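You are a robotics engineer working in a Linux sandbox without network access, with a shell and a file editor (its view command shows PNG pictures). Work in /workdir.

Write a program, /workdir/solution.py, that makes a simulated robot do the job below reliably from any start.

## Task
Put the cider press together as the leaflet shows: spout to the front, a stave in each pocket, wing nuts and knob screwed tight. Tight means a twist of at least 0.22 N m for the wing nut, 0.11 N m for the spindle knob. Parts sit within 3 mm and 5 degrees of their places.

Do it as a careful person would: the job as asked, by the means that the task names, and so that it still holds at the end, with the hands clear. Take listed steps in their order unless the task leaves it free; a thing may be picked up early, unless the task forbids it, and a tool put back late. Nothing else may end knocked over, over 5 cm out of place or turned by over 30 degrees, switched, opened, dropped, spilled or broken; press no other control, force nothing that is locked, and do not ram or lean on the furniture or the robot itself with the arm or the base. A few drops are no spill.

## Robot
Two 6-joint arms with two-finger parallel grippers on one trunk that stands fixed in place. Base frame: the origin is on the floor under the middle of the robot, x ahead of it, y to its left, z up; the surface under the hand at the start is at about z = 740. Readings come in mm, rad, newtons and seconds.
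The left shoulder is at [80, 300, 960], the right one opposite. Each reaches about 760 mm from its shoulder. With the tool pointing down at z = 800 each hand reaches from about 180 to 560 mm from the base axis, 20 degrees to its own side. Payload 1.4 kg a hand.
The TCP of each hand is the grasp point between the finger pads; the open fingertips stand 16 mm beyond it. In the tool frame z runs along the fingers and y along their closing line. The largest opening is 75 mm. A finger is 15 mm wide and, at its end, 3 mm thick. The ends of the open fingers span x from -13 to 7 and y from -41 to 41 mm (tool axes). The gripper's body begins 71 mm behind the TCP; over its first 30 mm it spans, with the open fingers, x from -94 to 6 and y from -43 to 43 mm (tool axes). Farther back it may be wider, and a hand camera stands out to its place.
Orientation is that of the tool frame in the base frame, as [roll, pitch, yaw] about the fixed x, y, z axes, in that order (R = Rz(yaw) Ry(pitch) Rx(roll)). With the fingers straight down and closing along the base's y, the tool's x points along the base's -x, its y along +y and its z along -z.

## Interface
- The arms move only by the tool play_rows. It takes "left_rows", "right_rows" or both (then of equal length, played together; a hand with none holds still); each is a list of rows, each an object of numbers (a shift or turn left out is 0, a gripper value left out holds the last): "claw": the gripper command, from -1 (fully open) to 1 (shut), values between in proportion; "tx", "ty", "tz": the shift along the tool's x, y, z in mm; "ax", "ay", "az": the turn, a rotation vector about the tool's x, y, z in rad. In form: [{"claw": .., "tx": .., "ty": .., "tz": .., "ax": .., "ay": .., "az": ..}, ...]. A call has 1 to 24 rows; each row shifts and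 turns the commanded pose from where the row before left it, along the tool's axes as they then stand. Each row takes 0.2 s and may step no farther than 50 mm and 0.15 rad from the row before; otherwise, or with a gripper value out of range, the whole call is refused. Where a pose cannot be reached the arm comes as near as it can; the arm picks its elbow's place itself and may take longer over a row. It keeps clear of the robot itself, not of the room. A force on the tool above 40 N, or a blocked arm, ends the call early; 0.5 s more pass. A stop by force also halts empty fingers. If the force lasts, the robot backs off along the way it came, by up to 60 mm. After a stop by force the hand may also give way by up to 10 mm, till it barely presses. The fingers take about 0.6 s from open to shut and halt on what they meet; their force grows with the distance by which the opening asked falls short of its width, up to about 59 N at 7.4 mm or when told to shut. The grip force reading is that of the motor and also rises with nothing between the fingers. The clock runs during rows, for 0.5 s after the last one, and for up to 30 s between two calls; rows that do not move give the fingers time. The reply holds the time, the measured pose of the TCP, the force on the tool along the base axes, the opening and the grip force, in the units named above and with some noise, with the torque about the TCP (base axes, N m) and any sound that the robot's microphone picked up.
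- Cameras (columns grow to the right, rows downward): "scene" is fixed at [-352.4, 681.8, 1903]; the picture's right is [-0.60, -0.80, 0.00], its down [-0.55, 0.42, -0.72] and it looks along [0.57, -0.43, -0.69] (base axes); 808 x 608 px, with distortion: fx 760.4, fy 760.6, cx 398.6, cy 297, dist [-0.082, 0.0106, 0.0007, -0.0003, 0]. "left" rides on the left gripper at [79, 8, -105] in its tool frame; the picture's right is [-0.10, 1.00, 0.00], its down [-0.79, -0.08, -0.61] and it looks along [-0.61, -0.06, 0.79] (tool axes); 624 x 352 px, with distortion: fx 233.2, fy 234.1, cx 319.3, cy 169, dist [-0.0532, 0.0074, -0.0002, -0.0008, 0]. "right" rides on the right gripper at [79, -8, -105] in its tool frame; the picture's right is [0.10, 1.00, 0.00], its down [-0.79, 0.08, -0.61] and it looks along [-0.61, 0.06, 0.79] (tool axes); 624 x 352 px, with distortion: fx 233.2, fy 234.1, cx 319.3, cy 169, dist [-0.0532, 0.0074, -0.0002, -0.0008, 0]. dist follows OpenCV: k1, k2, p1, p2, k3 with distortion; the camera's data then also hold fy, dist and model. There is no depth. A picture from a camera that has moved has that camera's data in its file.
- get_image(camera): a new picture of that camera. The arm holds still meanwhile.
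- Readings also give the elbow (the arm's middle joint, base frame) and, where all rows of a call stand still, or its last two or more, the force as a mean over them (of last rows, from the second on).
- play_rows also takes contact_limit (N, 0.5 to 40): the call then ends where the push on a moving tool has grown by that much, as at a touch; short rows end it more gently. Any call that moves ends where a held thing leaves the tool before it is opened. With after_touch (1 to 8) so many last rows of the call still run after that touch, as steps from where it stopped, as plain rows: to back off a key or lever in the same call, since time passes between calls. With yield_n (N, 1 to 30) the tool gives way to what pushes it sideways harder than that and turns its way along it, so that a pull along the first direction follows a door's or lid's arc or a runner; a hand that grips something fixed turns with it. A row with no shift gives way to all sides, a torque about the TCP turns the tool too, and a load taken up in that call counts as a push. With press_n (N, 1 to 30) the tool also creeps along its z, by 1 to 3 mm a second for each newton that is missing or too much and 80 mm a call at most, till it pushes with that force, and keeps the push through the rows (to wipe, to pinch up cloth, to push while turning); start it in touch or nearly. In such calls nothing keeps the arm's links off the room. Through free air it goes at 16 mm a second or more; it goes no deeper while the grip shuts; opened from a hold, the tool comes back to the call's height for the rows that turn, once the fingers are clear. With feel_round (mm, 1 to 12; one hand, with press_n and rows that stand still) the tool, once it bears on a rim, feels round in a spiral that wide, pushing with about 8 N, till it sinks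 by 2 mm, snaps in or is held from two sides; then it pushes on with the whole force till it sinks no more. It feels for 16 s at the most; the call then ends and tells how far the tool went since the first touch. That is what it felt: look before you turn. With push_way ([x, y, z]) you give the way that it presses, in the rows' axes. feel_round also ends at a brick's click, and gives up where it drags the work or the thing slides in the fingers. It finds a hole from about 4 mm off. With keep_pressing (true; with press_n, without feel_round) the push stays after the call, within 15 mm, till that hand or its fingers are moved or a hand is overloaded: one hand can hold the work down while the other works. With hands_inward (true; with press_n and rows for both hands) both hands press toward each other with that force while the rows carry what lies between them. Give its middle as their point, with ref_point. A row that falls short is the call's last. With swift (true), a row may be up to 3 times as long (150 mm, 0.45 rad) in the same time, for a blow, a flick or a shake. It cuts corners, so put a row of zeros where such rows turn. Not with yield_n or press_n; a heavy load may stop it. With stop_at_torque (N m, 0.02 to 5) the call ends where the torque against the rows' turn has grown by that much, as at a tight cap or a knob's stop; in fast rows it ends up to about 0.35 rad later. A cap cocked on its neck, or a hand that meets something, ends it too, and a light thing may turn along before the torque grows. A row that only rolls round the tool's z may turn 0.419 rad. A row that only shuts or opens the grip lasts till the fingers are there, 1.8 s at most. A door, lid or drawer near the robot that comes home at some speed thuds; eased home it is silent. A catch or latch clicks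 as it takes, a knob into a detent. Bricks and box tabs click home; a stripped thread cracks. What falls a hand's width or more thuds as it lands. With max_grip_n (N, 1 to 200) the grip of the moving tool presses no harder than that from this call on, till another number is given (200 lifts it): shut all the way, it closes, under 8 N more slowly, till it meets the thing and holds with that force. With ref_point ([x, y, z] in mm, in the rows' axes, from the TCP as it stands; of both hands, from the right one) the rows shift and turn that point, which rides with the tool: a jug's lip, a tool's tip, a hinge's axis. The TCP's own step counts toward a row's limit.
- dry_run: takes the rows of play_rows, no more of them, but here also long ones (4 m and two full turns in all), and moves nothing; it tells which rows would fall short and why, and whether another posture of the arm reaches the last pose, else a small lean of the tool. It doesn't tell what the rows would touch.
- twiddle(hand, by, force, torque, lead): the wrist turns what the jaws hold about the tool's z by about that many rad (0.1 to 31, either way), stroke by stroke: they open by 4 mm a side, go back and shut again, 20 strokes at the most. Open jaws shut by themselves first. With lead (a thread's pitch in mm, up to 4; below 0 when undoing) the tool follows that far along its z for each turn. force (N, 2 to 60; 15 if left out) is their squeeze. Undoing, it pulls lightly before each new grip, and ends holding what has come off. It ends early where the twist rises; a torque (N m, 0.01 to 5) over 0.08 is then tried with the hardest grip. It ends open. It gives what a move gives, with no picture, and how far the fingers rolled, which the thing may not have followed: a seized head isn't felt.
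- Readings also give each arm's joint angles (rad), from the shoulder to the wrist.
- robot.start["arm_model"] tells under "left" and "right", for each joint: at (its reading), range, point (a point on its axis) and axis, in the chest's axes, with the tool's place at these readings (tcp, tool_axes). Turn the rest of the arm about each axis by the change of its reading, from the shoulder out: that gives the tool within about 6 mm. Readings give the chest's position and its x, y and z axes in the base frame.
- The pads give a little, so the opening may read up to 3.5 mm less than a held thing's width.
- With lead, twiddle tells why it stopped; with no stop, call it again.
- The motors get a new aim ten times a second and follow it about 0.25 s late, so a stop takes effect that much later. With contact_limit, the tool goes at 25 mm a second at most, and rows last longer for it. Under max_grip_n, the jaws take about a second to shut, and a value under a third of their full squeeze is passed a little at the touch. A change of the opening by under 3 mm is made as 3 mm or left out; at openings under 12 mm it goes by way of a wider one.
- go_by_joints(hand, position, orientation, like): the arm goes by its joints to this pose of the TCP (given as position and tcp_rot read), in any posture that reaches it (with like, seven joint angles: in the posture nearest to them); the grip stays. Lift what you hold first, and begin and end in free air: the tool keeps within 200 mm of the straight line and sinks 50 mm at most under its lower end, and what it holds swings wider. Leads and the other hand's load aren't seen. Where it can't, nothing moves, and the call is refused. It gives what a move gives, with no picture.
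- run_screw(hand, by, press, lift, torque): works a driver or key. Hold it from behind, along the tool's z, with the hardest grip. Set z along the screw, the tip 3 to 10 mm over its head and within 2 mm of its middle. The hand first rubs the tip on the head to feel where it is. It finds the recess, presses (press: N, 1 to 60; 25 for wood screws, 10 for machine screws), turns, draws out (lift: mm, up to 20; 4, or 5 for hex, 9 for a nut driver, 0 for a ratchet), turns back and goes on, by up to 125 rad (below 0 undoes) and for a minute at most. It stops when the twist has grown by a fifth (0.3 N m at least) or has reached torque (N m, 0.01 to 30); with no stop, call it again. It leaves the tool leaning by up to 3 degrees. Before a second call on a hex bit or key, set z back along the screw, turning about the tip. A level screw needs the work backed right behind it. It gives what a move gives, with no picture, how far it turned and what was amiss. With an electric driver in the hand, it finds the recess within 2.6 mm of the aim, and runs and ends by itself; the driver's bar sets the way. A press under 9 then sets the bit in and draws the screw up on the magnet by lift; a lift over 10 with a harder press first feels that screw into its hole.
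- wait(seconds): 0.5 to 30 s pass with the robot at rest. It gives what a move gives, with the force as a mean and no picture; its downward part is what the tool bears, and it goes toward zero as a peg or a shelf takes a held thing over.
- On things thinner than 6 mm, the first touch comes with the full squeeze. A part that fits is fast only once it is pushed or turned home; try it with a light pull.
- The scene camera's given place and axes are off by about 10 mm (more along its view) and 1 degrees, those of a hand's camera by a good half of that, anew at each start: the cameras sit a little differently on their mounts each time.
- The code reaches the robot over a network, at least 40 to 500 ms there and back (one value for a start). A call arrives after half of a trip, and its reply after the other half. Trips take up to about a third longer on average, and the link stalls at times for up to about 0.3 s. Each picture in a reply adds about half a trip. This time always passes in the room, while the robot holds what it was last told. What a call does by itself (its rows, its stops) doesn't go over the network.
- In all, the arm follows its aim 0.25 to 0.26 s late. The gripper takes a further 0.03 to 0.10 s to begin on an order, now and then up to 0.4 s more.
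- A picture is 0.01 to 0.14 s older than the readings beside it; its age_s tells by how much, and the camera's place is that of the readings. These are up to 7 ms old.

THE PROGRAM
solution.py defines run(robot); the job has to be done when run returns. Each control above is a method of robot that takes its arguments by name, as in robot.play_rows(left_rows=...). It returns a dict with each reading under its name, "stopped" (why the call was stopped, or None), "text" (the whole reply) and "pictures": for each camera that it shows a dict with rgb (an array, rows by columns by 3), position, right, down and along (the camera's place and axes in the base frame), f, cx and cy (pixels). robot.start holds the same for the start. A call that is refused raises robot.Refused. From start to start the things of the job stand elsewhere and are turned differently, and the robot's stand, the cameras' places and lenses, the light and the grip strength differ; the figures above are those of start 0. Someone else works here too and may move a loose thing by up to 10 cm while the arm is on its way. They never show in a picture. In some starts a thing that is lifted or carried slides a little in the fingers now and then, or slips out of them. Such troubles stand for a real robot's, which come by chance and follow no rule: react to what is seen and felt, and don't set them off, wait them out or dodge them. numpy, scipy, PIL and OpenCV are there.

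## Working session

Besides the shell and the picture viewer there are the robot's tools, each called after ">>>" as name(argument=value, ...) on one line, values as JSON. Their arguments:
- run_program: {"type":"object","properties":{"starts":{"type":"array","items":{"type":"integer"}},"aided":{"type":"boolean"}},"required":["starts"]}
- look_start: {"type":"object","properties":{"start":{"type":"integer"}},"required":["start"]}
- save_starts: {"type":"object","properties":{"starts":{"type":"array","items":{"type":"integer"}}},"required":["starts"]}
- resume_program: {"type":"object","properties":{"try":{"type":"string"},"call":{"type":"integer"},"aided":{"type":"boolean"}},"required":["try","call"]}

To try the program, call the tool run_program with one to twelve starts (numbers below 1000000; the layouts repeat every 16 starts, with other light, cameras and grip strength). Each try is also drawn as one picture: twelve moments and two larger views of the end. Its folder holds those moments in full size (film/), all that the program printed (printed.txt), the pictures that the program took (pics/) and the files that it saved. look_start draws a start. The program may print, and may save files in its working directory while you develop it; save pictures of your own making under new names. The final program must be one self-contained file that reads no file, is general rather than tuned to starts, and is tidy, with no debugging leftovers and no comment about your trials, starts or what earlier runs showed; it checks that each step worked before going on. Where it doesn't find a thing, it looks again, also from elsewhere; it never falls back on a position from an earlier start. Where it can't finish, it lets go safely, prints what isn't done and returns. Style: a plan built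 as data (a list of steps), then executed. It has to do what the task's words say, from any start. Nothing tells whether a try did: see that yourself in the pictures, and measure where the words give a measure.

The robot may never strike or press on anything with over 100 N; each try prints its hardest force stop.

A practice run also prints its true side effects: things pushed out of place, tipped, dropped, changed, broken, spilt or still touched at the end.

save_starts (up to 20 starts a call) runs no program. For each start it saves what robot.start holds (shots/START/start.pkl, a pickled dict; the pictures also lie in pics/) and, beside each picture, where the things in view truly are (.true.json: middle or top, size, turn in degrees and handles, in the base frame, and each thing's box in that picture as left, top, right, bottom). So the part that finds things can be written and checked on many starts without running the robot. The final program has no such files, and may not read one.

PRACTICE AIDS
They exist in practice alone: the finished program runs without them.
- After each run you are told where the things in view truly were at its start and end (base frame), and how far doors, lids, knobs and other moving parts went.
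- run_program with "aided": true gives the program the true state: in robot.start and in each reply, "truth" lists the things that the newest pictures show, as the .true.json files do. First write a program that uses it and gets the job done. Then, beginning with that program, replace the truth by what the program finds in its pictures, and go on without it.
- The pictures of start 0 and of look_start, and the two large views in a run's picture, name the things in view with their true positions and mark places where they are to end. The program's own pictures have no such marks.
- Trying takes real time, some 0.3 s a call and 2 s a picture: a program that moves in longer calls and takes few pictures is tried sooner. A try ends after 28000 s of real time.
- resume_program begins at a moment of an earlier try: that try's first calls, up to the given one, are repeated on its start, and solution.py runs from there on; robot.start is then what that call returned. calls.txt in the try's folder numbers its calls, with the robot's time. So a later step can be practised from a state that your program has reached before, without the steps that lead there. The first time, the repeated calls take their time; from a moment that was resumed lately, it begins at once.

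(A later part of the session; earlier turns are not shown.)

```bash
cd /workdir; cat src/o_handle.py src/p_screw.py
```

```text
# ---------------------------------------------------------------- taking and putting

# Where a held thing may wait beside or above the height from which it comes down.
STANDOFFS = np.array([(r * math.cos(a), r * math.sin(a), z) for z in (16, 8, 0)
                      for r, a in ((0, 0), *((20, a) for a in degrees(0, 330, 30)))])
# How a thing may have been nudged where it lies, and how it may have slid between the pads, a little or far.
NUDGED = spread((9, 9, 1), (1, 1, 9))
SLID, SLID_FAR = spread((5, 0.3, 5), (1.5, 9, 1.5)), spread((15, 1, 15), (8, 25, 8))


def mating_points(name):
    """Where a thing first meets its place."""
    height = {"pan": 12.0, "yoke": 18.0}.get(kind_of(name))
    return np.array([(0, y, height) for y in (-POST_Y, POST_Y)] if height else [(0, 0, 0.0)])


def points_round(pose, name):
    """Points that an onlooker should see of a thing at a pose and of what it goes onto or into."""
    around = [(r * math.cos(a), r * math.sin(a), z) for r, z in ((20, 4), (20, -9)) for a in degrees(0, 300, 60)]
    body = shape_of(name).cloud()
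    return apply(pose, np.r_[(mating_points(name)[:, None] + around).reshape(-1, 3), body[::len(body) // 16 + 1] * 1.05])


def give_of(name):
    """How much more than usual a thing creeps between the pads, by its weight."""
    return 0.3 + WEIGHTS[kind_of(name)] / 4


class Handler(Scout):
    """Arms that take things and put them in their places."""

    def __init__(self, robot):
        super().__init__(robot)
        self.grips = {}

    def play(self, hand, aims, opening=None, **options):
        done = super().play(hand, aims, opening, **options)
        for name in self.belief.children(hand):
            if self.belief.opening[hand] < EMPTY:
                self.belief.hang(name, None)
                self.belief.lose(name)
                raise Mishap(f"the {name} has slipped out of the fingers")
        return done

    def sight(self, name, hand, first):
        """See a thing with a hand's camera; at the first sight it, or its holder, may have been nudged."""
        belief = self.belief
        loose = belief.parent[name] if belief.parent[name] in CONTENTS else name
        belief.loosen(name, spread(0.5, 0.5))
        view = self.look(hand, skip=[loose, *belief.children(loose)])
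        seen = view.match(loose, slack=belief.own_axes(loose, NUDGED, shift(*belief.middle(loose))) if first else None)
        if not (seen if loose == name else view.match(name, slack=PERCHED)):
            raise Mishap(f"the {name} is not where it was")

    def fetch(self, name, hand, grip):
        """Take a thing, lift it clear, and see how it sits in the fingers."""
        self.grasp(name, hand, grip)
        belief, grip, rise = self.belief, self.grips[hand], lift_for(self.belief, name)
        belief.hang(name, hand)
        belief.local[name] = belief.local[name] @ grip.pose @ inv(grip.settled)
        belief.loosen(name, spread((0.6, 3, 0.6), (3, 1.5 * give_of(name), 3)), belief.pose(hand) @ shift(*PAD))
        if grip.square:
            into = adjoint(grip.settled @ shift(*PAD))
            square = spread((50, 0.3, 50), (grip.square, 50, grip.square))
            belief.pin(name, hand, inv(grip.settled), into @ square @ into.T)
        self.steer(hand, moved(belief.pose(hand), rise * UP), 8)
        self.see_hold(name, hand)

    def grasp(self, name, hand, grip):
        """Take hold of a thing, checking by eye where it lies and by the opening that it is held."""
        belief = self.belief

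        def tool(far=0.0):
            pose = belief.pose(name) @ grip.pose
            return moved(pose, far * way_out(pose))

        planned = tool()
        self.make_way(hand, [planned, tool(BACK_OFF)], grip.opening)
        self.travel(hand, belief.joints_to_read(hand, tool(BACK_OFF)), grip.opening)
        for far in (22, 0):
            self.sight(name, hand, far > 0)
            if grip.dip:
                grip = min(table_grips(kind_of(name), belief.pose(name)), default=grip,
                           key=lambda other: gap(planned, belief.pose(name) @ other.pose)[1])
            if np.greater(gap(planned, tool()), (10, 0.2)).any():
                raise Mishap(f"the {name} has moved")
            if Room(belief, hand, [name], False).clearance(tool()[None], grip.opening)[0] < -2.5:
                raise Mishap(f"the hand has no room at the {name}")
            self.steer(hand, tool(far), 12)
        self.home_in(hand, tool())
        if grip.dip:
            self.steer(hand, moved(tool(), -grip.dip * UP), 2, push=-UP)
        self.play(hand, [self.aim[hand]], 0)
        width = belief.opening[hand]
        self.grips[hand] = grip._replace(width=width)
        if not max(grip.width - 4, EMPTY) < width < grip.width + (1.5 if grip.firm else 6):
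            raise Mishap(f"the fingers closed to {width} mm on the {name}")

    def drag(self, name, hand, tool, pull):
        """Pull a ring nearer with the shut fingers hooked inside its rim."""
        belief, hook = self.belief, inv(self.belief.pose(name)) @ tool
        self.make_way(hand, [tool, moved(tool, pull)], 0)
        self.travel(hand, belief.joints_to_read(hand, moved(tool, 25 * UP)), 0)
        self.sight(name, hand, True)
        self.steer(hand, belief.pose(name) @ hook, 8)
        self.steer(hand, moved(belief.pose(name) @ hook, pull), 8, push=NO_PUSH)
        belief.local[name] = moved(belief.local[name], pull * (1 - 10 / length(pull)))
        belief.loosen(name, spread((8, 8, 0), (0, 0, 15)))
        self.steer(hand, moved(belief.pose(hand), 35 * UP - 8 * unit(pull)), 12)

    def see_hold(self, name, camera, *others, odds=15.0):
        """See how a thing sits in the fingers; the answer says whether the camera made it out."""
        belief, hand = self.belief, self.belief.parent[name]
        pads, grip = belief.pose(hand) @ shift(*PAD), self.grips[hand]
        belief.loosen(name, spread((0.5, 0.05, 0.5), (0.1, 1, 0.1)) * give_of(name) ** 2, pads)
        if abs(belief.opening[hand] - grip.width) > 2:
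            self.grips[hand], odds = grip._replace(width=belief.opening[hand], firm=False), 3.0
        view = self.look(camera, *others, skip=[name], most=2)
        slides = ((SLID, 1), (SLID_FAR, 1.5)) if camera == hand or shape_of(name).radius > 40 else ((SLID, 1),)
        return any(view.match(name, slack=belief.own_axes(name, slack, pads), odds=more * odds) for slack, more in slides)

    def check_hold(self, name, camera, *others, odds=15.0):
        """The same, where a hold that has changed much calls for a new plan."""
        hand = self.belief.parent[name]
        planned = self.grips[hand]
        seen = self.see_hold(name, camera, *others, odds=odds)
        changed = np.greater(gap(inv(planned.settled), self.belief.local[name]), (15, 6 * DEG)).any()
        if planned.firm and (changed or not self.grips[hand].firm):
            raise Mishap(f"the {name} has shifted in the fingers")
        return seen

    def tool_for(self, name, place, height=0.0):
        """The tool's pose with which the held thing is that far above its place."""
        return moved(self.belief.pose(place.parent) @ place.pose @ inv(self.belief.local[name]), height * UP)

    def off(self, name, place):
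        """How a thing is off its place, in the axes of that place."""
        return six_of(inv(self.belief.pose(place.parent) @ place.pose) @ self.belief.pose(name))

    def put(self, name, place):
        belief, hand = self.belief, self.belief.parent[name]
        self.grips[hand] = self.grips[hand]._replace(settled=inv(belief.local[name]))
        width = self.grips[hand].width
        self.make_way(hand, [self.tool_for(name, place, height) for height in (0, place.rise)], width)
        tools = np.array([moved(self.tool_for(name, place, place.rise), way) for way in STANDOFFS])
        joints = belief.joints_to_read(hand, tools)
        worth = np.minimum(Room(belief, hand).clearance(tools, width, held_points(belief, hand)), 12)
        worth += 300 * np.minimum(joint_room(joints) - LEAST_ROOM, 0)
        worth += STANDOFFS[:, 2] / 8 - np.hypot(*STANDOFFS.T[:2]) / 6
        self.travel(hand, joints[worth.argmax()])
        self.check_hold(name, hand)
        if place.twist:
            self.start_thread(name, place)
        elif place.final:
            self.insert(name, place)
            self.lower(name, place)
            self.check_hold(name, OTHER[hand], place.parent, odds=9)
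            if length(self.off(name, place)[:2]) > 7:
                raise Mishap(f"the {name} is beside its place")
        else:
            self.steer(hand, self.tool_for(name, place, 5), 14, push=NO_PUSH)
        if place.final and name in CENTRED:
            place = place._replace(pose=on_axis(belief, place.pose))
            self.home_in(hand, self.tool_for(name, place, self.off(name, place)[2] + 1), 0.8, LEVEL)
        if not place.drop:
            self.steer(hand, self.tool_for(name, place, -1), 4, push=-belief.load(hand)[0] * UP)
        self.let_go(name, place)

    def align(self, name, place, height, attempt):
        """Bring a thing to a height above its place, by the hand's own camera and by the other's.

        After a failed attempt the other camera looks from elsewhere, and a slide in the fingers is sooner believed.
        """
        belief, hand = self.belief, self.belief.parent[name]
        self.steer(hand, self.tool_for(name, place, height + 3))
        self.check_hold(name, hand, place.parent)
        low = arm_shapes(belief.links_at(hand, belief.joints_to_read(hand, self.tool_for(name, place))), FULL_OPENING / 2)
        for unlike in (hand, OTHER[hand])[::-1 if attempt % 2 else 1]:
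            sight = belief.pose(name)[:3, 3] - belief.pose(unlike + " camera")[:3, 3]
            if not self.take_post(OTHER[hand], points_round(belief.pose(name), name), sight, low, unlike == hand):
                break
            if self.check_hold(name, OTHER[hand], place.parent, odds=4 if attempt else 9):
                break
        self.steer(hand, self.tool_for(name, place, height))
        self.home_in(hand, self.tool_for(name, place, height), ways=(1, 1, 0.3))

    def insert(self, name, place):
        """Get a thing started in or on its place: straight in, else feeling round with a light touch."""
        hand, entry = self.belief.parent[name], place.rise - HOVER
        for attempt in range(4):
            self.align(name, place, entry + 3, attempt)
            self.steer(hand, self.tool_for(name, place, entry - 6), 1.5, push=NO_PUSH)
            for radius in (2.5, 4.5):
                if self.off(name, place)[2] < entry - 3:
                    return
                self.feel_round(name, place, entry - 1, radius)
            if self.off(name, place)[2] < entry - 3:
                return
            self.steer(hand, self.tool_for(name, place, place.rise), push=NO_PUSH)
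        raise Mishap(f"the {name} does not go in")

    def lower(self, name, place):
        """Take a started thing down in stages, working it free where it catches; the last bit it may slide by itself."""
        hand, radii, goal = self.belief.parent[name], [2, 3, 4, 5, 3, 5], np.inf
        while goal and (height := self.off(name, place)[2]) > 3:
            goal = height - 35 if height > 45 else height - 14 if height > 17 else 0
            self.steer(hand, self.tool_for(name, place, goal), 8 if height > 45 else 3, push=NO_PUSH)
            while (height := self.off(name, place)[2]) > goal + (6.5 if name in CENTRED else 3):
                if not radii:
                    if height < min(place.rise - HOVER - 6, 15):
                        return
                    raise Mishap(f"the {name} sticks {height:.0f} mm above its place")
                self.feel_round(name, place, height - 1, radii.pop(0))
                if len(radii) % 2 == 0:
                    self.check_hold(name, OTHER[hand], place.parent, odds=4)
                self.steer(hand, self.tool_for(name, place, goal), 3, push=NO_PUSH)

    def feel_round(self, name, place, height, radius):
        """Slide a thing round in a spiral under a light push, turning it to and fro, and then try it deeper."""
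        belief, hand = self.belief, self.belief.parent[name]
        part = np.linspace(0, 1, 22)
        ways = np.c_[np.cos(part * 6 * PI), np.sin(part * 6 * PI), 0 * part] * (0.2 + 0.8 * part[:, None]) * radius
        yaws = np.sin(part * 4 * PI) * part * min(radius / shape_of(name).radius, 0.07)
        middle, axis = belief.reading_for(hand, self.tool_for(name, place, height)), belief.local[name]
        tools = [moved(middle @ axis @ turn(2, yaw) @ inv(axis), way) for way, yaw in zip(ways, yaws)]
        self.drive(hand, joints_for(hand, np.array([*tools, middle, moved(middle, -4 * UP)])), push=-0.8 * UP)
        if place.parent in PARTS:
            belief.loosen(place.parent, spread((0.4, 0.4, 0), (0, 0, 0.2)))

    def start_thread(self, name, place):
        """Press a nut or knob on its thread and turn it, till a light pull no longer lifts it."""
        hand = self.belief.parent[name]
        turned = [place._replace(pose=place.pose @ turn(2, -angle)) for angle in np.linspace(0, place.twist, 10)]
        for attempt in range(6):
            self.align(name, place, place.rise - HOVER + 3, attempt)
            self.steer(hand, self.tool_for(name, place), 1.5, push=-1.5 * UP)
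            if attempt:
                self.feel_round(name, place, 0, 1.5 + 0.5 * attempt)
            self.trace(hand, [self.tool_for(name, each) for each in turned], -2.5 * UP)
            low = self.belief.pose(hand)
            self.steer(hand, moved(low, 8 * UP), 2, push=NO_PUSH)
            if self.belief.pose(hand)[2, 3] - low[2, 3] < 4.5:
                self.steer(hand, low, push=NO_PUSH)
                return
        raise Mishap(f"the {name} does not catch its thread")

    def let_go(self, name, place):
        """Open the fingers, draw back, and see where the thing has come to rest."""
        belief, hand = self.belief, self.belief.parent[name]
        belief.hang(name, place.parent)
        self.release(hand)
        belief.loosen(name, spread(1.5, 2))
        if not place.twist:
            belief.local[name] = shift(z=-place.drop) @ belief.local[name]
            belief.loosen(name, spread(4, 4))
            play = spread((1, 1, 0.4), (1.2, 1.2, 4)) if place.final else spread((4, 4, 1), (2, 2, 4))
            level = shift(*belief.pose(name)[:3, 3])
            belief.pin(name, place.parent, shift(z=-place.drop) @ place.pose, belief.own_axes(name, play, level))
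            if lean_of(place.pose) > 0.7:
                belief.loosen(name, RESTS[kind_of(name)][-1][2] / 4)
        self.back_off(hand)
        if not self.look(hand, skip=[name]).match(name, slack=ASTRAY) and not self.inspect(name):
            raise Mishap(f"the {name} is not seen where it was let go")

    def release(self, hand):
        """Take the load out of the arm's aim and, just as that takes effect, open the fingers to where they have most room."""
        belief, tool, room = self.belief, self.belief.pose(hand), Room(self.belief, hand)
        tools = np.array([moved(tool, far * way_out(tool)) for far in (0, 10, 25)])
        opening = max(np.minimum(self.grips.pop(hand).opening + np.arange(0, 17, 4), FULL_OPENING),
                      key=lambda wide: room.distances(apply(tools, finger_points(wide))).min() + wide / 100)
        self.drive(hand, np.array([belief.joints[hand]] * 2), opening, NO_PUSH, claw_row=1)

    def back_off(self, hand):
        tool = self.belief.pose(hand)
        self.steer(hand, moved(tool, BACK_OFF * way_out(tool)), 15)
# ---------------------------------------------------------------- screwing

# For each kind of screw: its width between the pads, the opening that passes round it, the pads' height on it, how
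# much lower they take it while there is room, its pitch, and whether it has wings.
Screw = collections.namedtuple("Screw", "width opening height dip pitch winged")
SCREWS = {"nut": Screw(18.8, 58, 12, 3, 1.5, True), "knob": Screw(26, 40, 13.5, 0, 1.25, False)}
# How far a nut's wings can be askew between the shut pads.
WING_PLAY = 24 * DEG
HEADINGS = degrees(-180, 175, 5)


def screw_tools(axis, screw, headings, tilt):
    """The tool's poses round a screw's axis."""
    return axis @ turn(2, np.asarray(headings)) @ tool_pose((0, 0, screw.height), 0, tilt) @ shift(*-PAD)


def find_sweep(belief, name, seat):
    """The hand and tilt that turn a screw farthest in one stroke, and the headings of that stroke, clockwise."""
    screw, home = SCREWS[kind_of(name)], unturned(belief.pose(belief.parent[name]) @ seat)
    sweeps = []
    for hand, tilt in itertools.product(HANDS, degrees(10, 70, 10)):
        tools = screw_tools(home, screw, HEADINGS, tilt)
        free = joint_room(belief.joints_to_read(hand, np.array([tools, moved(tools, 12 * UP)]))).min(0) > LEAST_ROOM
        if free.any():
            free[free] = Room(belief, hand, [name], False).clearance(tools[free], screw.opening) > 0
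            span = max((list(run) for ok, run in itertools.groupby(range(len(free)), free.__getitem__) if ok),
                       key=len, default=[])[::-1]
            sweeps.append((min(len(span), 31) - 4 * abs(tilt - 0.5), hand, tilt, HEADINGS[span]))
    if not sweeps or max(sweep[0] for sweep in sweeps) < 6:
        raise Mishap(f"no hand can turn the {name}")
    return max(sweeps, key=lambda sweep: sweep[0])[1:]


class Fitter(Handler):
    """Arms that also run nuts and knobs down their threads."""

    def screw_down(self, name, seat, torque):
        """Turn a screw stroke by stroke till it lies on its seat and bears well over the twist asked for."""
        belief, screw = self.belief, SCREWS[kind_of(name)]
        hand, tilt, headings = find_sweep(belief, name, seat)

        def height():
            return (inv(seat) @ belief.local[name])[2, 3]

        def axis():
            level = max(height() - screw.dip, min(height(), -1))
            return unturned(belief.pose(belief.parent[name]) @ seat) @ shift(z=level)

        def tools(at):
            return screw_tools(axis(), screw, at, tilt)

        def heading():
            closing = (inv(axis()) @ belief.pose(hand))[:3, 1]
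            return math.atan2(-closing[0], closing[1])

        def swing(to, **options):
            count = math.ceil(abs(to - heading()) / 0.13 + 0.01)
            return self.trace(hand, tools(np.linspace(heading(), to, count + 1)[1:]), **options)

        middle = tools(headings[len(headings) // 2])
        self.make_way(hand, tools(headings), screw.opening)
        self.travel(hand, belief.joints_to_read(hand, moved(middle, 35 * way_out(middle))), screw.opening)
        self.look(hand, name)
        self.steer(hand, tools(headings[len(headings) // 2]), 10)
        stalls = misses = 0
        for _ in range(60):
            self.look(hand, name, most=2)
            askew = screw.winged * wrap(headings - yaw_of(inv(axis()) @ belief.pose(name)), PI)
            beyond = np.maximum(np.maximum(-askew - WING_PLAY - 16 * DEG * (height() > 1), askew - 0.7 * WING_PLAY), 0)
            first = (headings - 6 * beyond)[:-3].argmax()
            swing(headings[first])
            self.home_in(hand, tools(headings[first]), 2)
            self.play(hand, [self.aim[hand]], 0)
            width, tight, went = belief.opening[hand], False, 0.0
            if held := -4.5 < width - screw.width < 1.5 + 8 * screw.winged:
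                tight = (not swing(headings[-1], stop_at_torque=torque)
                         and self.tighten(hand, axis(), torque, headings[-1] - heading()))
                went = heading() - headings[first] + askew[first] - np.clip(askew[first], -WING_PLAY, WING_PLAY)
            self.play(hand, [self.aim[hand]], screw.opening)
            belief.local[name] = belief.local[name] @ stand(0, 0, screw.pitch * went / (2 * PI), went)
            belief.loosen(name, spread((0.1, 0.1, 0.4), (0.5, 0.5, 15)) * (1 if held else 4))
            if (misses := misses + (not held)) > 3:
                raise Mishap(f"the fingers closed to {width} mm on the {name}")
            stalls = stalls + 1 if tight and (not stalls or went > -45 * DEG) else int(tight)
            if stalls == 2:
                self.back_off(hand)
                self.look(hand, name)
                return
        raise Mishap(f"the {name} does not get tight")

    def tighten(self, hand, axis, torque, room):
        """Turn on in small steps; the answer says whether the twist stayed well above the one asked for."""
        tool, twists = self.belief.pose(hand), []
        for angle in np.arange(0, max(room, -50 * DEG), -4 * DEG)[1:]:
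            self.trace(hand, [axis @ turn(2, angle) @ inv(axis) @ tool] * 2)
            twists.append(self.twist(hand, axis))
            if len(twists) > 2 and np.mean(twists[-3:]) > 2 * torque + 0.05:
                return True
        return False
```

```bash
cd /workdir; cat src/q_job.py; cat dev/harness.py dev/sol_harness.py dev/lg.sh
```

```text
# ---------------------------------------------------------------- the job

ATTEMPTS = 10
EASY = 7.0
# How far apart the spare places are in each wider search, and the cost up to which that search is not needed.
SPARE_ROUNDS = ((100, 14), (55, 45))
# How a seated part may have moved within its play.
JOGGED = spread((1.5, 1.5, 0.2), (0.3, 0.3, 2))


def seat_under(belief, name, step, seats, above=2.5):
    """The seat on which a thing sits, no more than so far above it, or None.

    Down at that height and that near, it can only be in its pocket or on its posts.
    """
    pose, height = inv(belief.pose(step.on)) @ belief.pose(name), shape_of(name).middle[2]
    for seat in seats:
        off = inv(seat) @ pose
        askew = min(abs(wrap(yaw_of(off) - yaw)) for yaw in step.yaws)
        if length(off[:2, 3]) < 8 and -4 < off[2, 3] < above and lean_of(off) < 5 * DEG + 1 / height and askew < 0.3:
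            return seat
    return None


def middle_of_play(belief, name):
    """Where a seated part had best be: on the press's axis, and the wheel square on its spindle."""
    pose = belief.local[name]
    return on_axis(belief, pose) if name in CENTRED else pose @ turn(2, -wrap(yaw_of(pose), PI / 2))


def strays(belief, name):
    """How far a seated part is from that, as a share of what is safe."""
    pose = belief.local[name]
    if name in CENTRED:
        return max(length(pose[:2, 3]), length((belief.local["pan"] @ pose)[:2, 3])) / 2.1
    return abs(wrap(yaw_of(pose), PI / 2)) / (2.8 * DEG)


class Job(Fitter):
    """The steps of the plan, each tried again after a mishap."""

    def __init__(self, robot):
        super().__init__(robot)
        self.seated, self.free_seats, self.failed, self.at_work = [], {}, [], None

    def do(self, step):
        self.failed, self.at_work = [], None
        for attempt in range(ATTEMPTS):
            try:
                if self.at_work:
                    self.recover(self.at_work)
                self.fit(step)
                break
            except (Mishap, self.robot.Refused) as mishap:
                print(f"{step.name}: {mishap}")
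        else:
            raise Mishap(f"the {step.name} is not in its place")
        for name in step.trued:
            self.true_up(name)

    def choose(self, step):
        """The thing for a step: the one at work, else the nearest of its kind that stands and is easily taken there."""
        belief = self.belief
        names = [name for name in PARTS if kind_of(name) == step.name and name not in self.seated]
        for name in (step.on, *names):
            if name not in belief.local:
                self.find(next((holder for holder, held in CONTENTS.items() if name in held and holder not in belief.local), name))
        names.sort(key=lambda name: belief.pose(name)[0, 3])
        upright = [name for name in names if lean_of(belief.pose(name)) < 0.7]
        if step.name not in self.free_seats:
            self.free_seats[step.name] = pocket_order(belief, names[-1], step) if step.name == "stave" else list(step.seats)
        names, costs = [self.at_work] if self.at_work in names else upright or names, []
        if len(names) == 1:
            return names[0]
        while len(costs) < len(names) and min(costs, default=np.inf) > EASY:
            found = Transfers(belief, names[len(costs)], seat_places(step, self.next_seats(step))).search()
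            costs.append(found.cost if found else 100)
        return names[np.argmin(costs)]

    def next_seats(self, step):
        return self.free_seats[step.name][:1 if step.name == "stave" else None]

    def fit(self, step):
        belief, name = self.belief, self.choose(step)
        self.clear_way(step, name)
        free, seats, above = self.free_seats[step.name], self.next_seats(step), step.entry + 1 if step.torque else 2.5
        if belief.parent[name] in HANDS or seat_under(belief, name, step, seats, above) is None:
            self.bring(name, seat_places(step, seats), seat_places(step._replace(drops=step.drops[:1]), free[len(seats):]))
        if seat_under(belief, name, step, seats, above) is None:
            self.inspect(name)
        if (seat := seat_under(belief, name, step, seats, above)) is None:
            raise Mishap(f"the {name} does not sit right")
        belief.hang(name, step.on)
        if step.torque:
            self.screw_down(name, seat, step.torque)
            if seat_under(belief, name, step, [seat]) is None:
                raise Mishap(f"the {name} is tight above its seat")
        sits, play = seat @ turn(2, yaw_of(inv(seat) @ belief.local[name])), 3 if name in CENTRED else 0.8
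        belief.loosen(name, spread(max(gap(sits, belief.local[name])[0] - 2, 0), 0))
        belief.pin(name, step.on, sits, spread((play, play, 0.4), (2, 2, 90)))
        free[:] = [other for other in free if other is not seat]
        self.seated.append(name)

    def true_up(self, name):
        """See that a seated part is near the middle of its play; while it is not, take hold of it and slide it there."""
        belief, tried = self.belief, []
        for attempt in range(5):
            try:
                belief.loosen(name, JOGGED)
                for safe in (0.7, 1):
                    if self.inspect(name, 4 * JOGGED, steep=True) and strays(belief, name) < safe + attempt / 20:
                        return
                place = Place(belief.parent[name], middle_of_play(belief, name), 0.0, final=True)
                found = Transfers(belief, name, [place], failed=tried, without=STAVES, lift=0.0).search()
                if found is None or attempt == 4:
                    break
                tried.append((found.hand, found.grip, None))
                self.adjust(name, found.hand, found.grip._replace(firm=False))
            except (Mishap, self.robot.Refused) as mishap:
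                print(f"{name}: {mishap}")
                self.get_clear()
        print(f"The {name} may be off its place.")

    def adjust(self, name, hand, grip):
        belief = self.belief
        self.grasp(name, hand, grip)
        for _ in range(2):
            belief.loosen(name, JOGGED)
            self.look(hand, name)
            hold = inv(belief.pose(hand)) @ belief.pose(name)
            belief.local[name] = middle_of_play(belief, name)
            self.slide(hand, belief.pose(name) @ inv(hold), hold[:3, 3], WEIGHTS[name])
        self.steer(hand, belief.pose(hand), push=NO_PUSH)
        self.release(hand)
        self.back_off(hand)

    def clear_way(self, step, name):
        """Move aside any loose part that lies where this step's thing is to come down."""
        belief = self.belief
        way = np.concatenate([apply(belief.pose(step.on) @ seat @ shift(z=z), shape_of(name).cloud())
                              for seat in step.seats for z in range(0, 60, 10)])
        for other in belief.things():
            if other in PARTS and other not in (name, *self.seated) and belief.parent[other] is None:
                if shape_of(other).distances(apply(inv(belief.pose(other)), way)).min() < 15:
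                    self.bring(other, spare_places(belief, other, belief.middle(step.on), 70))

    def bring(self, name, goals, vias=()):
        """Take a thing to one of some places, by way of the table or some others if one grip will not do."""
        belief, self.at_work = self.belief, name
        for _ in range(10):
            held = self.grips.get(belief.parent[name])
            transfer = Transfers(belief, name, goals, failed=self.failed, held=held).search()
            for apart, good in SPARE_ROUNDS:
                if transfer is None or transfer.cost > good:
                    search = Transfers(belief, name, goals, failed=self.failed, held=held).search
                    transfer = search([*vias, *spare_places(belief, name, apart=apart)]) or transfer
            if transfer is None:
                self.open_up(name, goals)
                continue
            self.failed.append((transfer.hand, transfer.grip, transfer.place if held else None))
            if held:
                self.put(name, transfer.place)
            else:
                self.fetch(name, transfer.hand, transfer.grip)
            self.failed.pop()
            if held and any(transfer.place is goal for goal in goals):
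                return
        raise Mishap(f"the {name} does not get to its place")

    def open_up(self, name, goals):
        """No grip will do: move aside a loose part that is in the hand's way, or pull the thing nearer."""
        belief = self.belief
        if belief.parent[name] not in HANDS:
            near = {other: length(belief.middle(other) - belief.middle(name)) - shape_of(other).radius
                    for other in belief.children(None) if other in PARTS and other != name}
            for other in sorted((other for other in near if near[other] < 120), key=near.get):
                if Transfers(belief, name, goals, without=[other]).search(spare_places(belief, name)):
                    self.bring(other, spare_places(belief, other, belief.middle(name)))
                    self.at_work = name
                    return
            if kind_of(name) in HOOKS and (hook := find_hook(belief, name)):
                self.drag(name, *hook)
                return self.inspect(name) or self.find(name)
        raise Mishap(f"no grip takes the {name} to its place")

    def recover(self, name):
        """After a mishap: get clear, and see where the thing at work is now."""
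        belief = self.belief
        if (hand := belief.parent.get(name)) in HANDS:
            self.steer(hand, moved(belief.pose(hand), lift_for(belief, name) * UP), 8)
            self.see_hold(name, hand)
            return
        self.get_clear()
        if belief.is_lost(name) or not self.inspect(name):
            self.find(name)

    def get_clear(self):
        """Open fingers that have shut in vain, and draw back a hand that is close to something."""
        belief = self.belief
        for hand in HANDS:
            if hand in self.grips:
                self.release(hand)
            if Room(belief, hand, (), False).clearance(belief.pose(hand)[None], belief.opening[hand])[0] < 8:
                self.back_off(hand)

    def withdraw(self):
        """Set down whatever is still held, and take both hands well away."""
        for hand in HANDS:
            for name in self.belief.children(hand):
                try:
                    self.bring(name, spare_places(self.belief, name))
                except (Mishap, self.robot.Refused):
                    self.steer(hand, moved(self.belief.pose(hand), -300 * UP), contact_limit=10)
                    self.play(hand, [self.aim[hand]], FULL_OPENING)
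                    self.belief.forget(name)
                    self.back_off(hand)
        for hand in HANDS:
            if not self.go(hand, REST[hand]):
                self.back_off(hand)


def run(robot):
    job, left = Job(robot), list(PLAN)
    try:
        job.survey()
        while left:
            job.do(left[0])
            left.pop(0)
    except (Mishap, robot.Refused) as mishap:
        print(f"Giving up: {mishap}.  Not done: {', '.join(step.name for step in left)}.")
    job.withdraw()
"""Development harness: logs calls, saves checkpoints, resumes."""
import sys,os,glob,pickle,time,json,traceback,functools
sys.path.insert(0,'/workdir/dev')
import built as S
from built import *
np.set_printoptions(precision=1,suppress=True,linewidth=190)
cv2.setNumThreads(1)
class Spy:
    def __init__(s,robot,n=0):
        s.robot,s.start,s.n,s.Refused=robot,robot.start,n,robot.Refused;s.f=open('log.txt','w');s.t=time.time();s.job=None;s.pic=0
    def say(s,*a): print('%d|%.0fs'%(s.n,time.time()-s.t),*a,file=s.f,flush=True)
    def __getattr__(s,name):
        def call(**k):
            r=getattr(s.robot,name)(**k);s.n+=1
            if name=='get_image':
                s.last=(k['camera'],r['pictures'][k['camera']],r.get('truth'))
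            else:
                hs=[h for h in HANDS if h+'_rows' in k or k.get('hand')==h] or HANDS
                rows=k.get(hs[0]+'_rows',[]);extra={a:(np.round(b,2).tolist() if isinstance(b,(list,float)) else b) for a,b in k.items() if 'rows' not in a}
                notes=[l for l in r['text'].split('\n') if not l.startswith(('time_s','left_','right_','chest','stops so')) and 'joints allow' not in l]
                s.say('   ',name[:4],len(rows),extra or '',*[f"{h[0]} {np.array(r[h+'_position'])} F{np.array(r[h+'_wrist_force'])} T{r[h+'_ft_torque']} w{r[h+'_grip_width']}" for h in hs],*notes)
            return r
        return call
wrap_angle=S.wrap
def wrap_all(spy):
    def wrap(cls,name,before=None,after=None):
        f=getattr(cls,name);f=getattr(f,'orig',f)
        def g(self,*a,**k):
            if before:before(self,*a,**k)
            r=f(self,*a,**k)
            if after:after(self,r,*a,**k)
            return r
        g.orig=f;setattr(cls,name,g)
    def viewed(j,v,cam):
        b=dict(j.belief.__dict__);b['cov']=b['cov'].astype('f4');v.n=spy.n
        pickle.dump(dict(cam=cam,pic={k:x for k,x in spy.last[1].items()},belief=b,truth=spy.last[2]),open(f'v{spy.n:04d}.pkl','wb'))
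    wrap(Arms,'view',after=viewed)
    def matched(v,r,name,*a,**k):
        f=v.fits[name];spy.say('      ',v.camera[0].upper(),name,'ok' if r else 'NO','sup %.2f seen %d sur %.0f'%(f.support,f.seen,getattr(f,'surprise',-1)),*((f.offset[:3],f.offset[3:]/DEG) if hasattr(f,'offset') else ()))
        if hasattr(v,'n'):pickle.dump((v.belief.shapes(v.camera).keys().__len__(),{n:p for n,(s,p) in v.belief.shapes(v.camera).items()}),open(f'p{v.n:04d}.pkl','wb'))
    wrap(View,'match',after=matched)
    wrap(Search,'settle',before=lambda q:spy.say('      settle',q.name,len(q.views),*['%.0f%s%s'%(g.merit,g.parent or '',apply(g.pose,shape_of(q.name).middle).round()) for g in sorted(q.guesses,key=lambda g:-g.merit)[:3]]))
    def offed(j,r,name,place): spy.say('     off',name,r[:3],r[3:]/DEG)
    wrap(Handler,'off',after=offed)
    def held(j,r,n,cam,*a,**k):
        o=six_of(shift(*-PAD)@j.belief.local[n]@j.grips[j.belief.parent[n]].settled@shift(*PAD));spy.say('     hold',n,cam,r,o[:3],o[3:]/DEG)
    wrap(Handler,'see_hold',after=held)
    ti=lambda T:round(math.degrees(math.acos(min(1,-T[2,2]))))
    wrap(Handler,'fetch',before=lambda j,n,h,g:spy.say('FETCH',n,h,'w',g.width,'tilt',ti(j.belief.pose(n)@g.pose),'at',j.belief.pose(n)[:3,3]))
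    wrap(Handler,'put',before=lambda j,n,p:spy.say('PUT',n,p.parent,p.pose[:3,3],'yaw %.0f'%(yaw_of(p.pose)/DEG),'tilt',ti(j.tool_for(n,p)),'drop',p.drop),after=lambda j,r,n,p:j.off(n,p))
    wrap(Arms,'twist',after=lambda j,r,h,ax:spy.say('     twist %.2f'%r,'lag',(j.short/DEG).round(1)))
    wrap(Arms,'follow',after=lambda j,r,h,*a:spy.say('     lag',j.short/DEG,'sag',j.sag[h]/DEG))
    wrap(Job,'adjust',before=lambda j,n,h,g:spy.say('ADJUST',n,h,'tilt',ti(j.belief.pose(n)@g.pose),'at',j.belief.local[n][:3,3],'strays %.2f'%strays(j.belief,n)))
    wrap(Arms,'slide',before=lambda j,h,p,pt,w:spy.say('  slide',apply(p,pt)-apply(j.belief.pose(h),pt)),after=lambda j,r,h,p,pt,w:spy.say('  slid',apply(p,pt)-apply(j.belief.pose(h),pt)))
    wrap(Job,'true_up',after=lambda j,r,n:spy.say('TRUED',n,(inv(j.belief.pose('base'))@j.belief.pose(n))[:3,3],j.belief.local[n][:3,3],'yaw %.1f'%(wrap_angle(yaw_of(j.belief.local[n]),PI/2)/DEG)))
    wrap(Scout,'travel',before=lambda j,h,*a:spy.say('  travel',h))
    wrap(Scout,'inspect',before=lambda j,n,*a,**k:spy.say('INSPECT',n))
    wrap(Scout,'find',before=lambda j,n:spy.say('FIND',n))
    wrap(Mishap,'__init__',before=lambda e,*a:spy.say('MISHAP',*a))
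def save(job,spy,k,tag=''):
    d={a:b for a,b in job.__dict__.items() if a!='robot'};d['reply']={a:b for a,b in d['reply'].items() if a!='pictures'}
    pickle.dump((spy.n,k,d),open('c%04d.pkl'%spy.n,'wb'));spy.say('CHECKPOINT',k,tag)
    with open('/workdir/dev/checkpoints.txt','a') as f:f.write(json.dumps([os.getcwd()+'/c%04d.pkl'%spy.n,d['reply']['left_position'],d['reply']['right_position']])+'\n')
def begin(robot):
    """The job and the number of the next step; resumes where a checkpoint has the same readings."""
    spy=Spy(robot);wrap_all(spy)
    if robot.start.get('time_s',0)==0 and 'scene' in robot.start.get('pictures',{}) and 'left_position' in robot.start:
        job=Job(spy);job.survey();job.robot.wait(seconds=0.5);save(job,spy,0);return job,spy,0
    r=robot.start;here=np.r_[r['left_position'],r['right_position']]
    C=[json.loads(l) for l in open('/workdir/dev/checkpoints.txt')][::-1]
    path=min(C,key=lambda c:round(np.abs(np.r_[c[1],c[2]]-here).max()))
    n,k,d=pickle.load(open(path[0],'rb'));print('resumed',path[0],'step',k,'off %.1f'%np.abs(np.r_[path[1],path[2]]-here).max())
    job=Job.__new__(Job);job.__dict__.update(d);job.robot=spy;spy.n=n;job.reply=r;job.__dict__.setdefault('free_seats',d.get('seats'));job.__dict__.setdefault('adrift',set());job.belief.__dict__.setdefault('weights',dict(WEIGHTS));job.belief.read(r);return job,spy,k
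def steps(robot,last=99,count=99,only=None):
    job,spy,k0=begin(robot)
    for k in only or range(k0,min(last+1,len(PLAN),k0+count)):
        t=time.time();n=spy.n
        try: job.do(PLAN[k])
        except Mishap as e: print('step',k,'MISHAP',e);break
        job.robot.wait(seconds=0.5);save(job,spy,k+1);print('step',k,PLAN[k].name,'done: call',spy.n,'(%d calls, %.0f s)'%(spy.n-n,time.time()-t))
    return job,spy
def whole(robot):
    job,spy=steps(robot);job.withdraw()
import sys;sys.path.insert(0,'/workdir/dev')
from harness import *
def run(robot): whole(robot)
#!/bin/bash
# lg.sh RUN FROM TO [all]: the log between two calls
f=$(ls -d /workdir/runs/${1/:/_start}*|head -1)/log.txt
awk -F'|' -v a=$2 -v b=$3 '$1>=a && $1<=b' $f | grep -v "seen 0 " | sed 's/|[0-9]*s */ /; s/  */ /g; s/\[ /[/g; s/ \]/]/g' | cut -c1-${W:-200}
```

```bash
cd /workdir; grep -nE "MISHAP|FETCH|PUT|CHECKP" runs/051_start135/log.txt | cut -d: -f2- | cut -c1-130 | head -70
```

```text
19|369s CHECKPOINT 0 
19|375s FETCH yoke left w 33.6 tilt 36 at [612.9 164.  740.3]
27|411s PUT yoke cradle [0.  0.  9.2] yaw 0 tilt 40 drop 0.0
35|468s FETCH pan left w 3 tilt 45 at [ 356.2 -265.7  740.1]
35|469s MISHAP the left arm finds no free path
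39|519s FETCH pan left w 3 tilt 45 at [ 356.1 -265.6  740.1]
39|519s MISHAP the left arm finds no free path
44|572s FETCH pan left w 3 tilt 45 at [ 356.3 -266.1  740.1]
44|574s MISHAP the left arm finds no free path
47|614s FETCH pan left w 3 tilt 45 at [ 356.1 -266.   740.2]
56|657s PUT pan None [ 398. -160.  740.] yaw -20 tilt 45 drop 0.0
64|720s FETCH pan left w 3 tilt 20 at [ 397.4 -155.4  740.2]
74|754s PUT pan base [ 0.   0.  25.8] yaw 0 tilt 20 drop 0
104|917s CHECKPOINT 1 
104|947s FETCH stave 5 left w 10 tilt 0 at [305.9 474.  745.8]
113|1009s PUT stave 5 pan [  9.7 -55.1   3.2] yaw 100 tilt 0 drop 0
127|1070s CHECKPOINT 2 
127|1074s FETCH stave 4 left w 10 tilt 5 at [307.  440.1 745.9]
137|1111s PUT stave 4 pan [ 42.9 -36.    3.2] yaw 140 tilt 5 drop 0
152|1187s CHECKPOINT 3 
152|1189s FETCH stave 3 left w 32 tilt 5 at [308.2 406.  745.9]
164|1235s PUT stave 3 pan [ 9.7 55.1  3.2] yaw -100 tilt 5 drop 0
164|1239s MISHAP the left arm finds no free path
166|1253s PUT stave 3 pan [ 9.7 55.1 15.2] yaw -100 tilt 5 drop 12
166|1256s MISHAP the left arm finds no free path
168|1273s PUT stave 3 pan [ 9.7 55.1  3.2] yaw -100 tilt 5 drop 0
168|1276s MISHAP the left arm finds no free path
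170|1291s PUT stave 3 pan [ 9.7 55.1 15.2] yaw -100 tilt 5 drop 12
170|1292s MISHAP the left arm finds no free path
172|1304s PUT stave 3 pan [ 9.7 55.1  3.2] yaw -100 tilt 5 drop 0
172|1305s MISHAP the left arm finds no free path
174|1319s PUT stave 3 pan [-28.   48.5   3.2] yaw -60 tilt 5 drop 0
174|1320s MISHAP the left arm finds no free path
176|1338s PUT stave 3 pan [-52.6 -19.2   3.2] yaw 20 tilt 5 drop 0
176|1338s MISHAP the left arm finds no free path
178|1355s PUT stave 3 pan [-52.6  19.2   3.2] yaw -20 tilt 5 drop 0
178|1355s MISHAP the left arm finds no free path
180|1373s PUT stave 3 pan [ 9.7 55.1 15.2] yaw -100 tilt 5 drop 12
180|1374s MISHAP the left arm finds no free path
182|1393s PUT stave 3 pan [42.9 36.   3.2] yaw 40 tilt 5 drop 0
253|1738s MISHAP the stave 3 does not go in
253|1738s MISHAP the stave is not in its place
253|1743s MISHAP no grip takes the stave 3 to its place
```

```bash
cd /workdir; grep -nE "MISHAP|FETCH|PUT|CHECKP|ADJUST|TRUED|FIND" runs/051_start132/log.txt | cut -d: -f2- | cut -c1-130 | tail -52; cat dev/show.py | head -40
```

```text
229|1316s FETCH stave 4 left w 10 tilt 45 at [397.2 284.7 745.8]
239|1346s PUT stave 4 pan [-28.   48.5   3.2] yaw 120 tilt 44 drop 0
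261|1560s CHECKPOINT 7 
261|1561s FETCH stave 7 left w 10 tilt 70 at [457.2 226.5 745.6]
272|1595s PUT stave 7 pan [  9.7 -55.1   3.2] yaw 100 tilt 70 drop 0
295|1721s CHECKPOINT 8 
295|1721s FETCH stave 8 left w 10 tilt 40 at [461.2 260.1 745.8]
304|1748s PUT stave 8 pan [-28.  -48.5   3.2] yaw 60 tilt 40 drop 0
323|1850s CHECKPOINT 9 
323|1851s FETCH stave 9 left w 10 tilt 35 at [465.1 293.9 745.7]
331|1876s PUT stave 9 pan [-52.6 -19.2   3.2] yaw 20 tilt 35 drop 0
353|1988s CHECKPOINT 10 
364|2049s FETCH hoop left w 13.7 tilt 45 at [727.3 178.1 742.6]
366|2059s MISHAP the hoop has moved
368|2068s FETCH hoop left w 13.7 tilt 49 at [745.  168.8 742.2]
379|2115s MISHAP no grip takes the hoop to its place
381|2168s MISHAP no grip takes the hoop to its place
383|2230s MISHAP no grip takes the hoop to its place
385|2293s MISHAP no grip takes the hoop to its place
387|2360s MISHAP no grip takes the hoop to its place
389|2424s MISHAP no grip takes the hoop to its place
391|2490s MISHAP no grip takes the hoop to its place
393|2550s PUT hoop None [628. 380. 740.] yaw 40 tilt 32 drop 0.0
400|2612s FETCH hoop left w 13.7 tilt 41 at [626.9 381.5 739.6]
414|2651s PUT hoop pan [ 0.  0. 97.] yaw -60 tilt 40 drop 11
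438|2801s ADJUST hoop right tilt 20 at [-3.9  2.6 86.3] strays 2.24
442|2821s MISHAP the hand has no room at the hoop
447|2846s ADJUST hoop right tilt 20 at [-4.   3.1 86.6] strays 2.41
450|2864s MISHAP the hand has no room at the hoop
455|2892s ADJUST hoop right tilt 20 at [-4.1  3.2 87. ] strays 2.48
458|2912s MISHAP the hand has no room at the hoop
463|2944s ADJUST hoop right tilt 25 at [-4.2  3.1 86.9] strays 2.49
499|3085s TRUED hoop [ -0.8   0.3 112.7] [-0.7  1.2 86.9] yaw 30.1
500|3089s CHECKPOINT 11 
500|3090s FETCH plate left w 29.6 tilt 45 at [478.9 421.7 740.3]
509|3121s PUT plate pan [ 0.   0.  21.8] yaw -45 tilt 45 drop 0
533|3256s TRUED plate [-0.1 -1.3 47.9] [-0.1 -0.5 22.1] yaw -44.9
536|3273s TRUED hoop [ -1.   -0.1 112.3] [-1.   0.7 86.5] yaw 31.0
537|3276s CHECKPOINT 12 
537|3286s FETCH yoke right w 26.8 tilt 50 at [685.  -49.8 749.6]
557|3410s MISHAP no grip takes the yoke to its place
560|3471s MISHAP no grip takes the yoke to its place
562|3508s MISHAP no grip takes the yoke to its place
565|3578s MISHAP no grip takes the yoke to its place
568|3618s MISHAP no grip takes the yoke to its place
571|3678s MISHAP no grip takes the yoke to its place
573|3734s MISHAP no grip takes the yoke to its place
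575|3770s MISHAP no grip takes the yoke to its place
577|3832s MISHAP no grip takes the yoke to its place
580|3879s MISHAP no grip takes the yoke to its place
580|3879s MISHAP the yoke is not in its place
580|3894s MISHAP no grip takes the yoke to its place
"""python dev/show.py RUN call call ... : pictures with the belief after each was used."""
import sys;sys.path.insert(0,'/workdir/dev')
from built import *
import pickle,glob,os
exec(open('/workdir/dev/viz.py').read())
def rundir(r): return sorted(glob.glob('/workdir/runs/'+r.replace(':','_start')+'*'))[0]
def shot(run,n):
    d=pickle.load(open(f'{rundir(run)}/v{n:04d}.pkl','rb'));B=Belief();B.__dict__.update(d['belief']);B.cov=B.cov.astype(float);return d,B
if __name__=='__main__':
    run=sys.argv[1];ims=[];labs=[];k=float(os.environ.get('K',1.5));crop=eval(os.environ.get('CROP','None'))
    for a in sys.argv[2:]:
        n=int(a.rstrip('r'));d,B=shot(run,n);sh=B.shapes(d['cam']+' camera');pic=Picture(d['pic'])
        if os.path.exists(f'{rundir(run)}/p{n:04d}.pkl') and not os.environ.get('PRIOR'):
            P=pickle.load(open(f'{rundir(run)}/p{n:04d}.pkl','rb'))[1];sh={m:(sh[m][0] if m in sh else shape_of(m),p) for m,p in P.items()}
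        ims.append(draw({} if a.endswith('r') else sh,pic,d['cam']!='scene',k if d['cam']!='scene' or crop else k*.58,crop,r=4));labs.append(f"{n} {d['cam']}")
    sheet(ims,int(os.environ.get('COLS',2 if len(ims)>1 else 1)),'/workdir/view/a.png',1,labs)
```

```bash
cd /workdir; W=170 dev/lg.sh 051:135 30 50 | grep -vE "(ok|NO) sup"; W=170 dev/lg.sh 051:135 160 185 | grep -vE "(ok|NO) sup"; ls runs/051_start135/v00[34]*.pkl runs/051_start135/v01[678]*.pkl | xargs -n1 basename | tr '\n' ' '
```

```text
30 hold yoke left True [-0.2 0. 0.] [-0. -0.1 0.]
31 play 5 l [581.4 152.2 798.5] F[-1.5 -0.3 -3.4] T[0.04, -0.02, 0.0] w33.7
32 play 3 l [578.2 154. 788.9] F[-2.2 0.2 1.5] T[0.21, -0.06, 0.01] w33.7
33 play 2 l [578.2 153.6 790.2] F[-1.6 0.3 0.] T[0.0, 0.0, 0.0] w63.7
34 play 6 l [578.7 171.6 837.2] F[0.2 0.6 -0.7] T[0.04, 0.0, 0.02] w63.7
35 off yoke [-2.8 1.5 0.5] [0.3 0.5 -0.1]
35 FETCH pan left w 3 tilt 45 at [356.2 -265.7 740.1]
35 travel left
35 MISHAP the left arm finds no free path
36 play 7 r [335.9 -151.5 1057.8] F[-2. -0.6 -1.8] T[0.01, -0.02, -0.01] w75.0
36 INSPECT pan
37 play 24 l [376.9 138.4 1056.1] F[0.2 1.1 -0.7] T[-0.01, 0.03, -0.05] w74.8
38 play 22 l [297.8 -186.1 830.1] F[-0.8 1.6 0.4] T[-0.04, -0.03, -0.02] w74.8
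38 lag [-0.2 0.4 -0.5 0.3 -0.3 -0.3] sag [-0.1 -0.4 0.7 -0.2 -0. -0.]
39 FETCH pan left w 3 tilt 45 at [356.1 -265.6 740.1]
39 travel left
39 MISHAP the left arm finds no free path
40 play 7 r [382. -128.6 1115.9] F[-1.6 -1. -3.1] T[0.11, -0.22, -0.04] w75.0
40 INSPECT pan
41 play 24 l [391.4 188.1 1039.8] F[-3. -0.7 -3.3] T[0.03, -0.05, 0.06] w74.8
42 play 24 l [508.9 162.8 1048.1] F[-3.2 0.5 -2.] T[0.0, 0.0, 0.05] w74.8
43 play 20 l [469.9 -219.9 827.1] F[-2.4 2.4 1.] T[0.03, 0.02, 0.02] w74.8
43 lag [-0.1 -0.1 0.3 -0. 0.4 0.2] sag [-0.1 -0.4 0.8 -0.2 0.2 0.1]
44 FETCH pan left w 3 tilt 45 at [356.3 -266.1 740.1]
44 travel left
44 MISHAP the left arm finds no free path
45 play 7 r [465.3 -85.6 1180.3] F[-4.9 -1.9 -5.7] T[0.28, -0.53, -0.02] w75.0
45 INSPECT pan
46 play 14 l [295. -186.8 827.6] F[3. -4.8 -2.6] T[0.08, 0.01, -0.08] w74.8
46 lag [-0. 0.3 -0.7 -0.2 -0.3 -0.1] sag [-0.1 -0.2 0.2 -0.3 0.1 0.]
47 FETCH pan left w 3 tilt 45 at [356.1 -266. 740.2]
47 travel left
48 play 9 l [389.6 -211.7 822.9] F[-2. 2.8 0.] T[-0.03, 0.01, 0.01] w13.6
48 lag [-0. 0.2 0.2 0.1 -0.5 -0.4] sag [-0.1 -0.2 0.3 -0.2 -0.3 -0.2]
50 play 4 l [399.3 -215.9 795.8] F[-1. 1.6 -0.6] T[0.0, 0.01, -0.01] w13.6
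160 play 1 l [307.7 406.6 843.1] F[-0.6 0.9 -0.1] T[0.0, 0.05, -0.03] w41.2
161 play 1 l [306.5 406.3 841.9] F[1.9 0. -1.] T[-0.02, 0.02, 0.0] w41.2
162 play 1 l [306.5 405.8 841.9] F[0.7 -0.2 -0.3] T[0.0, 0.04, 0.01] w30.9
163 play 5 l [308.7 406.6 869.8] F[-1.8 -0.2 -0.6] T[-0.02, -0.02, -0.01] w30.9
164 hold stave 3 left True [-0.2 -0.1 -0.1] [0.3 -0.2 -0.]
164 PUT stave 3 pan [9.7 55.1 3.2] yaw -100 tilt 5 drop 0
164 travel left
164 MISHAP the left arm finds no free path
165 play 4 l [309.4 406.6 888.8] F[-0.1 -1. -0.5] T[-0.02, -0.07, 0.0] w30.9
166 hold stave 3 left True [-0.3 -0. 0.] [0.1 0.2 0.2]
166 PUT stave 3 pan [9.7 55.1 15.2] yaw -100 tilt 5 drop 12
166 travel left
166 MISHAP the left arm finds no free path
167 play 4 l [309.7 406.5 909.2] F[-0.7 -0.5 -0.4] T[-0.01, -0.03, 0.03] w30.9
168 hold stave 3 left True [-0.2 -0. 0.1] [0. 0.3 0.1]
168 PUT stave 3 pan [9.7 55.1 3.2] yaw -100 tilt 5 drop 0
168 travel left
168 MISHAP the left arm finds no free path
169 play 4 l [310.8 406.1 929.5] F[-0.2 0.3 0.3] T[0.02, 0.0, 0.02] w30.9
170 hold stave 3 left True [-0.1 -0. 0.1] [-0. 0.1 0.1]
170 PUT stave 3 pan [9.7 55.1 15.2] yaw -100 tilt 5 drop 12
170 travel left
170 MISHAP the left arm finds no free path
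171 play 4 l [312.3 406. 949.1] F[-0.1 0.5 -1.1] T[0.0, -0.01, -0.02] w30.9
172 hold stave 3 left True [-0.1 -0. 0.2] [-0. 0. 0.1]
172 PUT stave 3 pan [9.7 55.1 3.2] yaw -100 tilt 5 drop 0
172 travel left
172 MISHAP the left arm finds no free path
173 play 4 l [312.1 405.6 968.8] F[0.7 -0.3 -0.2] T[-0.03, -0.04, -0.02] w30.9
174 hold stave 3 left True [-0.1 -0. 0.2] [-0. 0. 0.]
174 PUT stave 3 pan [-28. 48.5 3.2] yaw -60 tilt 5 drop 0
174 travel left
174 MISHAP the left arm finds no free path
175 play 4 l [311.8 404.7 988.4] F[1.2 1.3 0.5] T[-0.02, 0.04, -0.05] w30.9
176 hold stave 3 left True [-0.1 -0. 0.1] [-0. -0.1 0.1]
176 PUT stave 3 pan [-52.6 -19.2 3.2] yaw 20 tilt 5 drop 0
176 travel left
176 MISHAP the left arm finds no free path
177 play 4 l [312. 404.6 1007.9] F[-0.1 0.4 -1.1] T[-0.01, -0.05, 0.0] w30.9
178 hold stave 3 left True [-0.1 0. 0.1] [0. 0.1 -0.]
178 PUT stave 3 pan [-52.6 19.2 3.2] yaw -20 tilt 5 drop 0
178 travel left
178 MISHAP the left arm finds no free path
179 play 4 l [311.8 404.4 1028.5] F[1.1 0.8 0.] T[0.01, -0.02, -0.01] w30.9
180 hold stave 3 left True [-0.1 0. 0.1] [0. 0.1 -0.]
180 PUT stave 3 pan [9.7 55.1 15.2] yaw -100 tilt 5 drop 12
180 travel left
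180 MISHAP the left arm finds no free path
181 play 4 l [323.8 412.2 1047.2] F[-1. -0.8 -1.4] T[-0.01, -0.02, -0.02] w30.9
182 hold stave 3 left True [-0. 0. 0.1] [-0. -0. 0.1]
182 PUT stave 3 pan [42.9 36. 3.2] yaw 40 tilt 5 drop 0
182 travel left
183 play 24 l [479.7 182.3 900.5] F[-0.4 -0.3 0.1] T[0.01, -0.04, -0.01] w30.9
184 play 2 l [479.7 182.3 900.5] F[0.3 -1.1 -0.7] T[-0.01, 0.0, -0.02] w30.9
184 lag [-0.1 0.7 -1.2 -0.1 0.2 0.] sag [0.1 0.3 -0.8 1. 0. 0.1]
185 hold stave 3 left True [-0.2 -0. 0.1] [0. 0.4 -0.]
v0030.pkl v0035.pkl v0039.pkl v0044.pkl v0047.pkl v0049.pkl v0164.pkl v0166.pkl v0168.pkl v0170.pkl v0172.pkl v0174.pkl v0176.pkl v0178.pkl v0180.pkl v0182.pkl v0185.pkl v0187.pkl 
```

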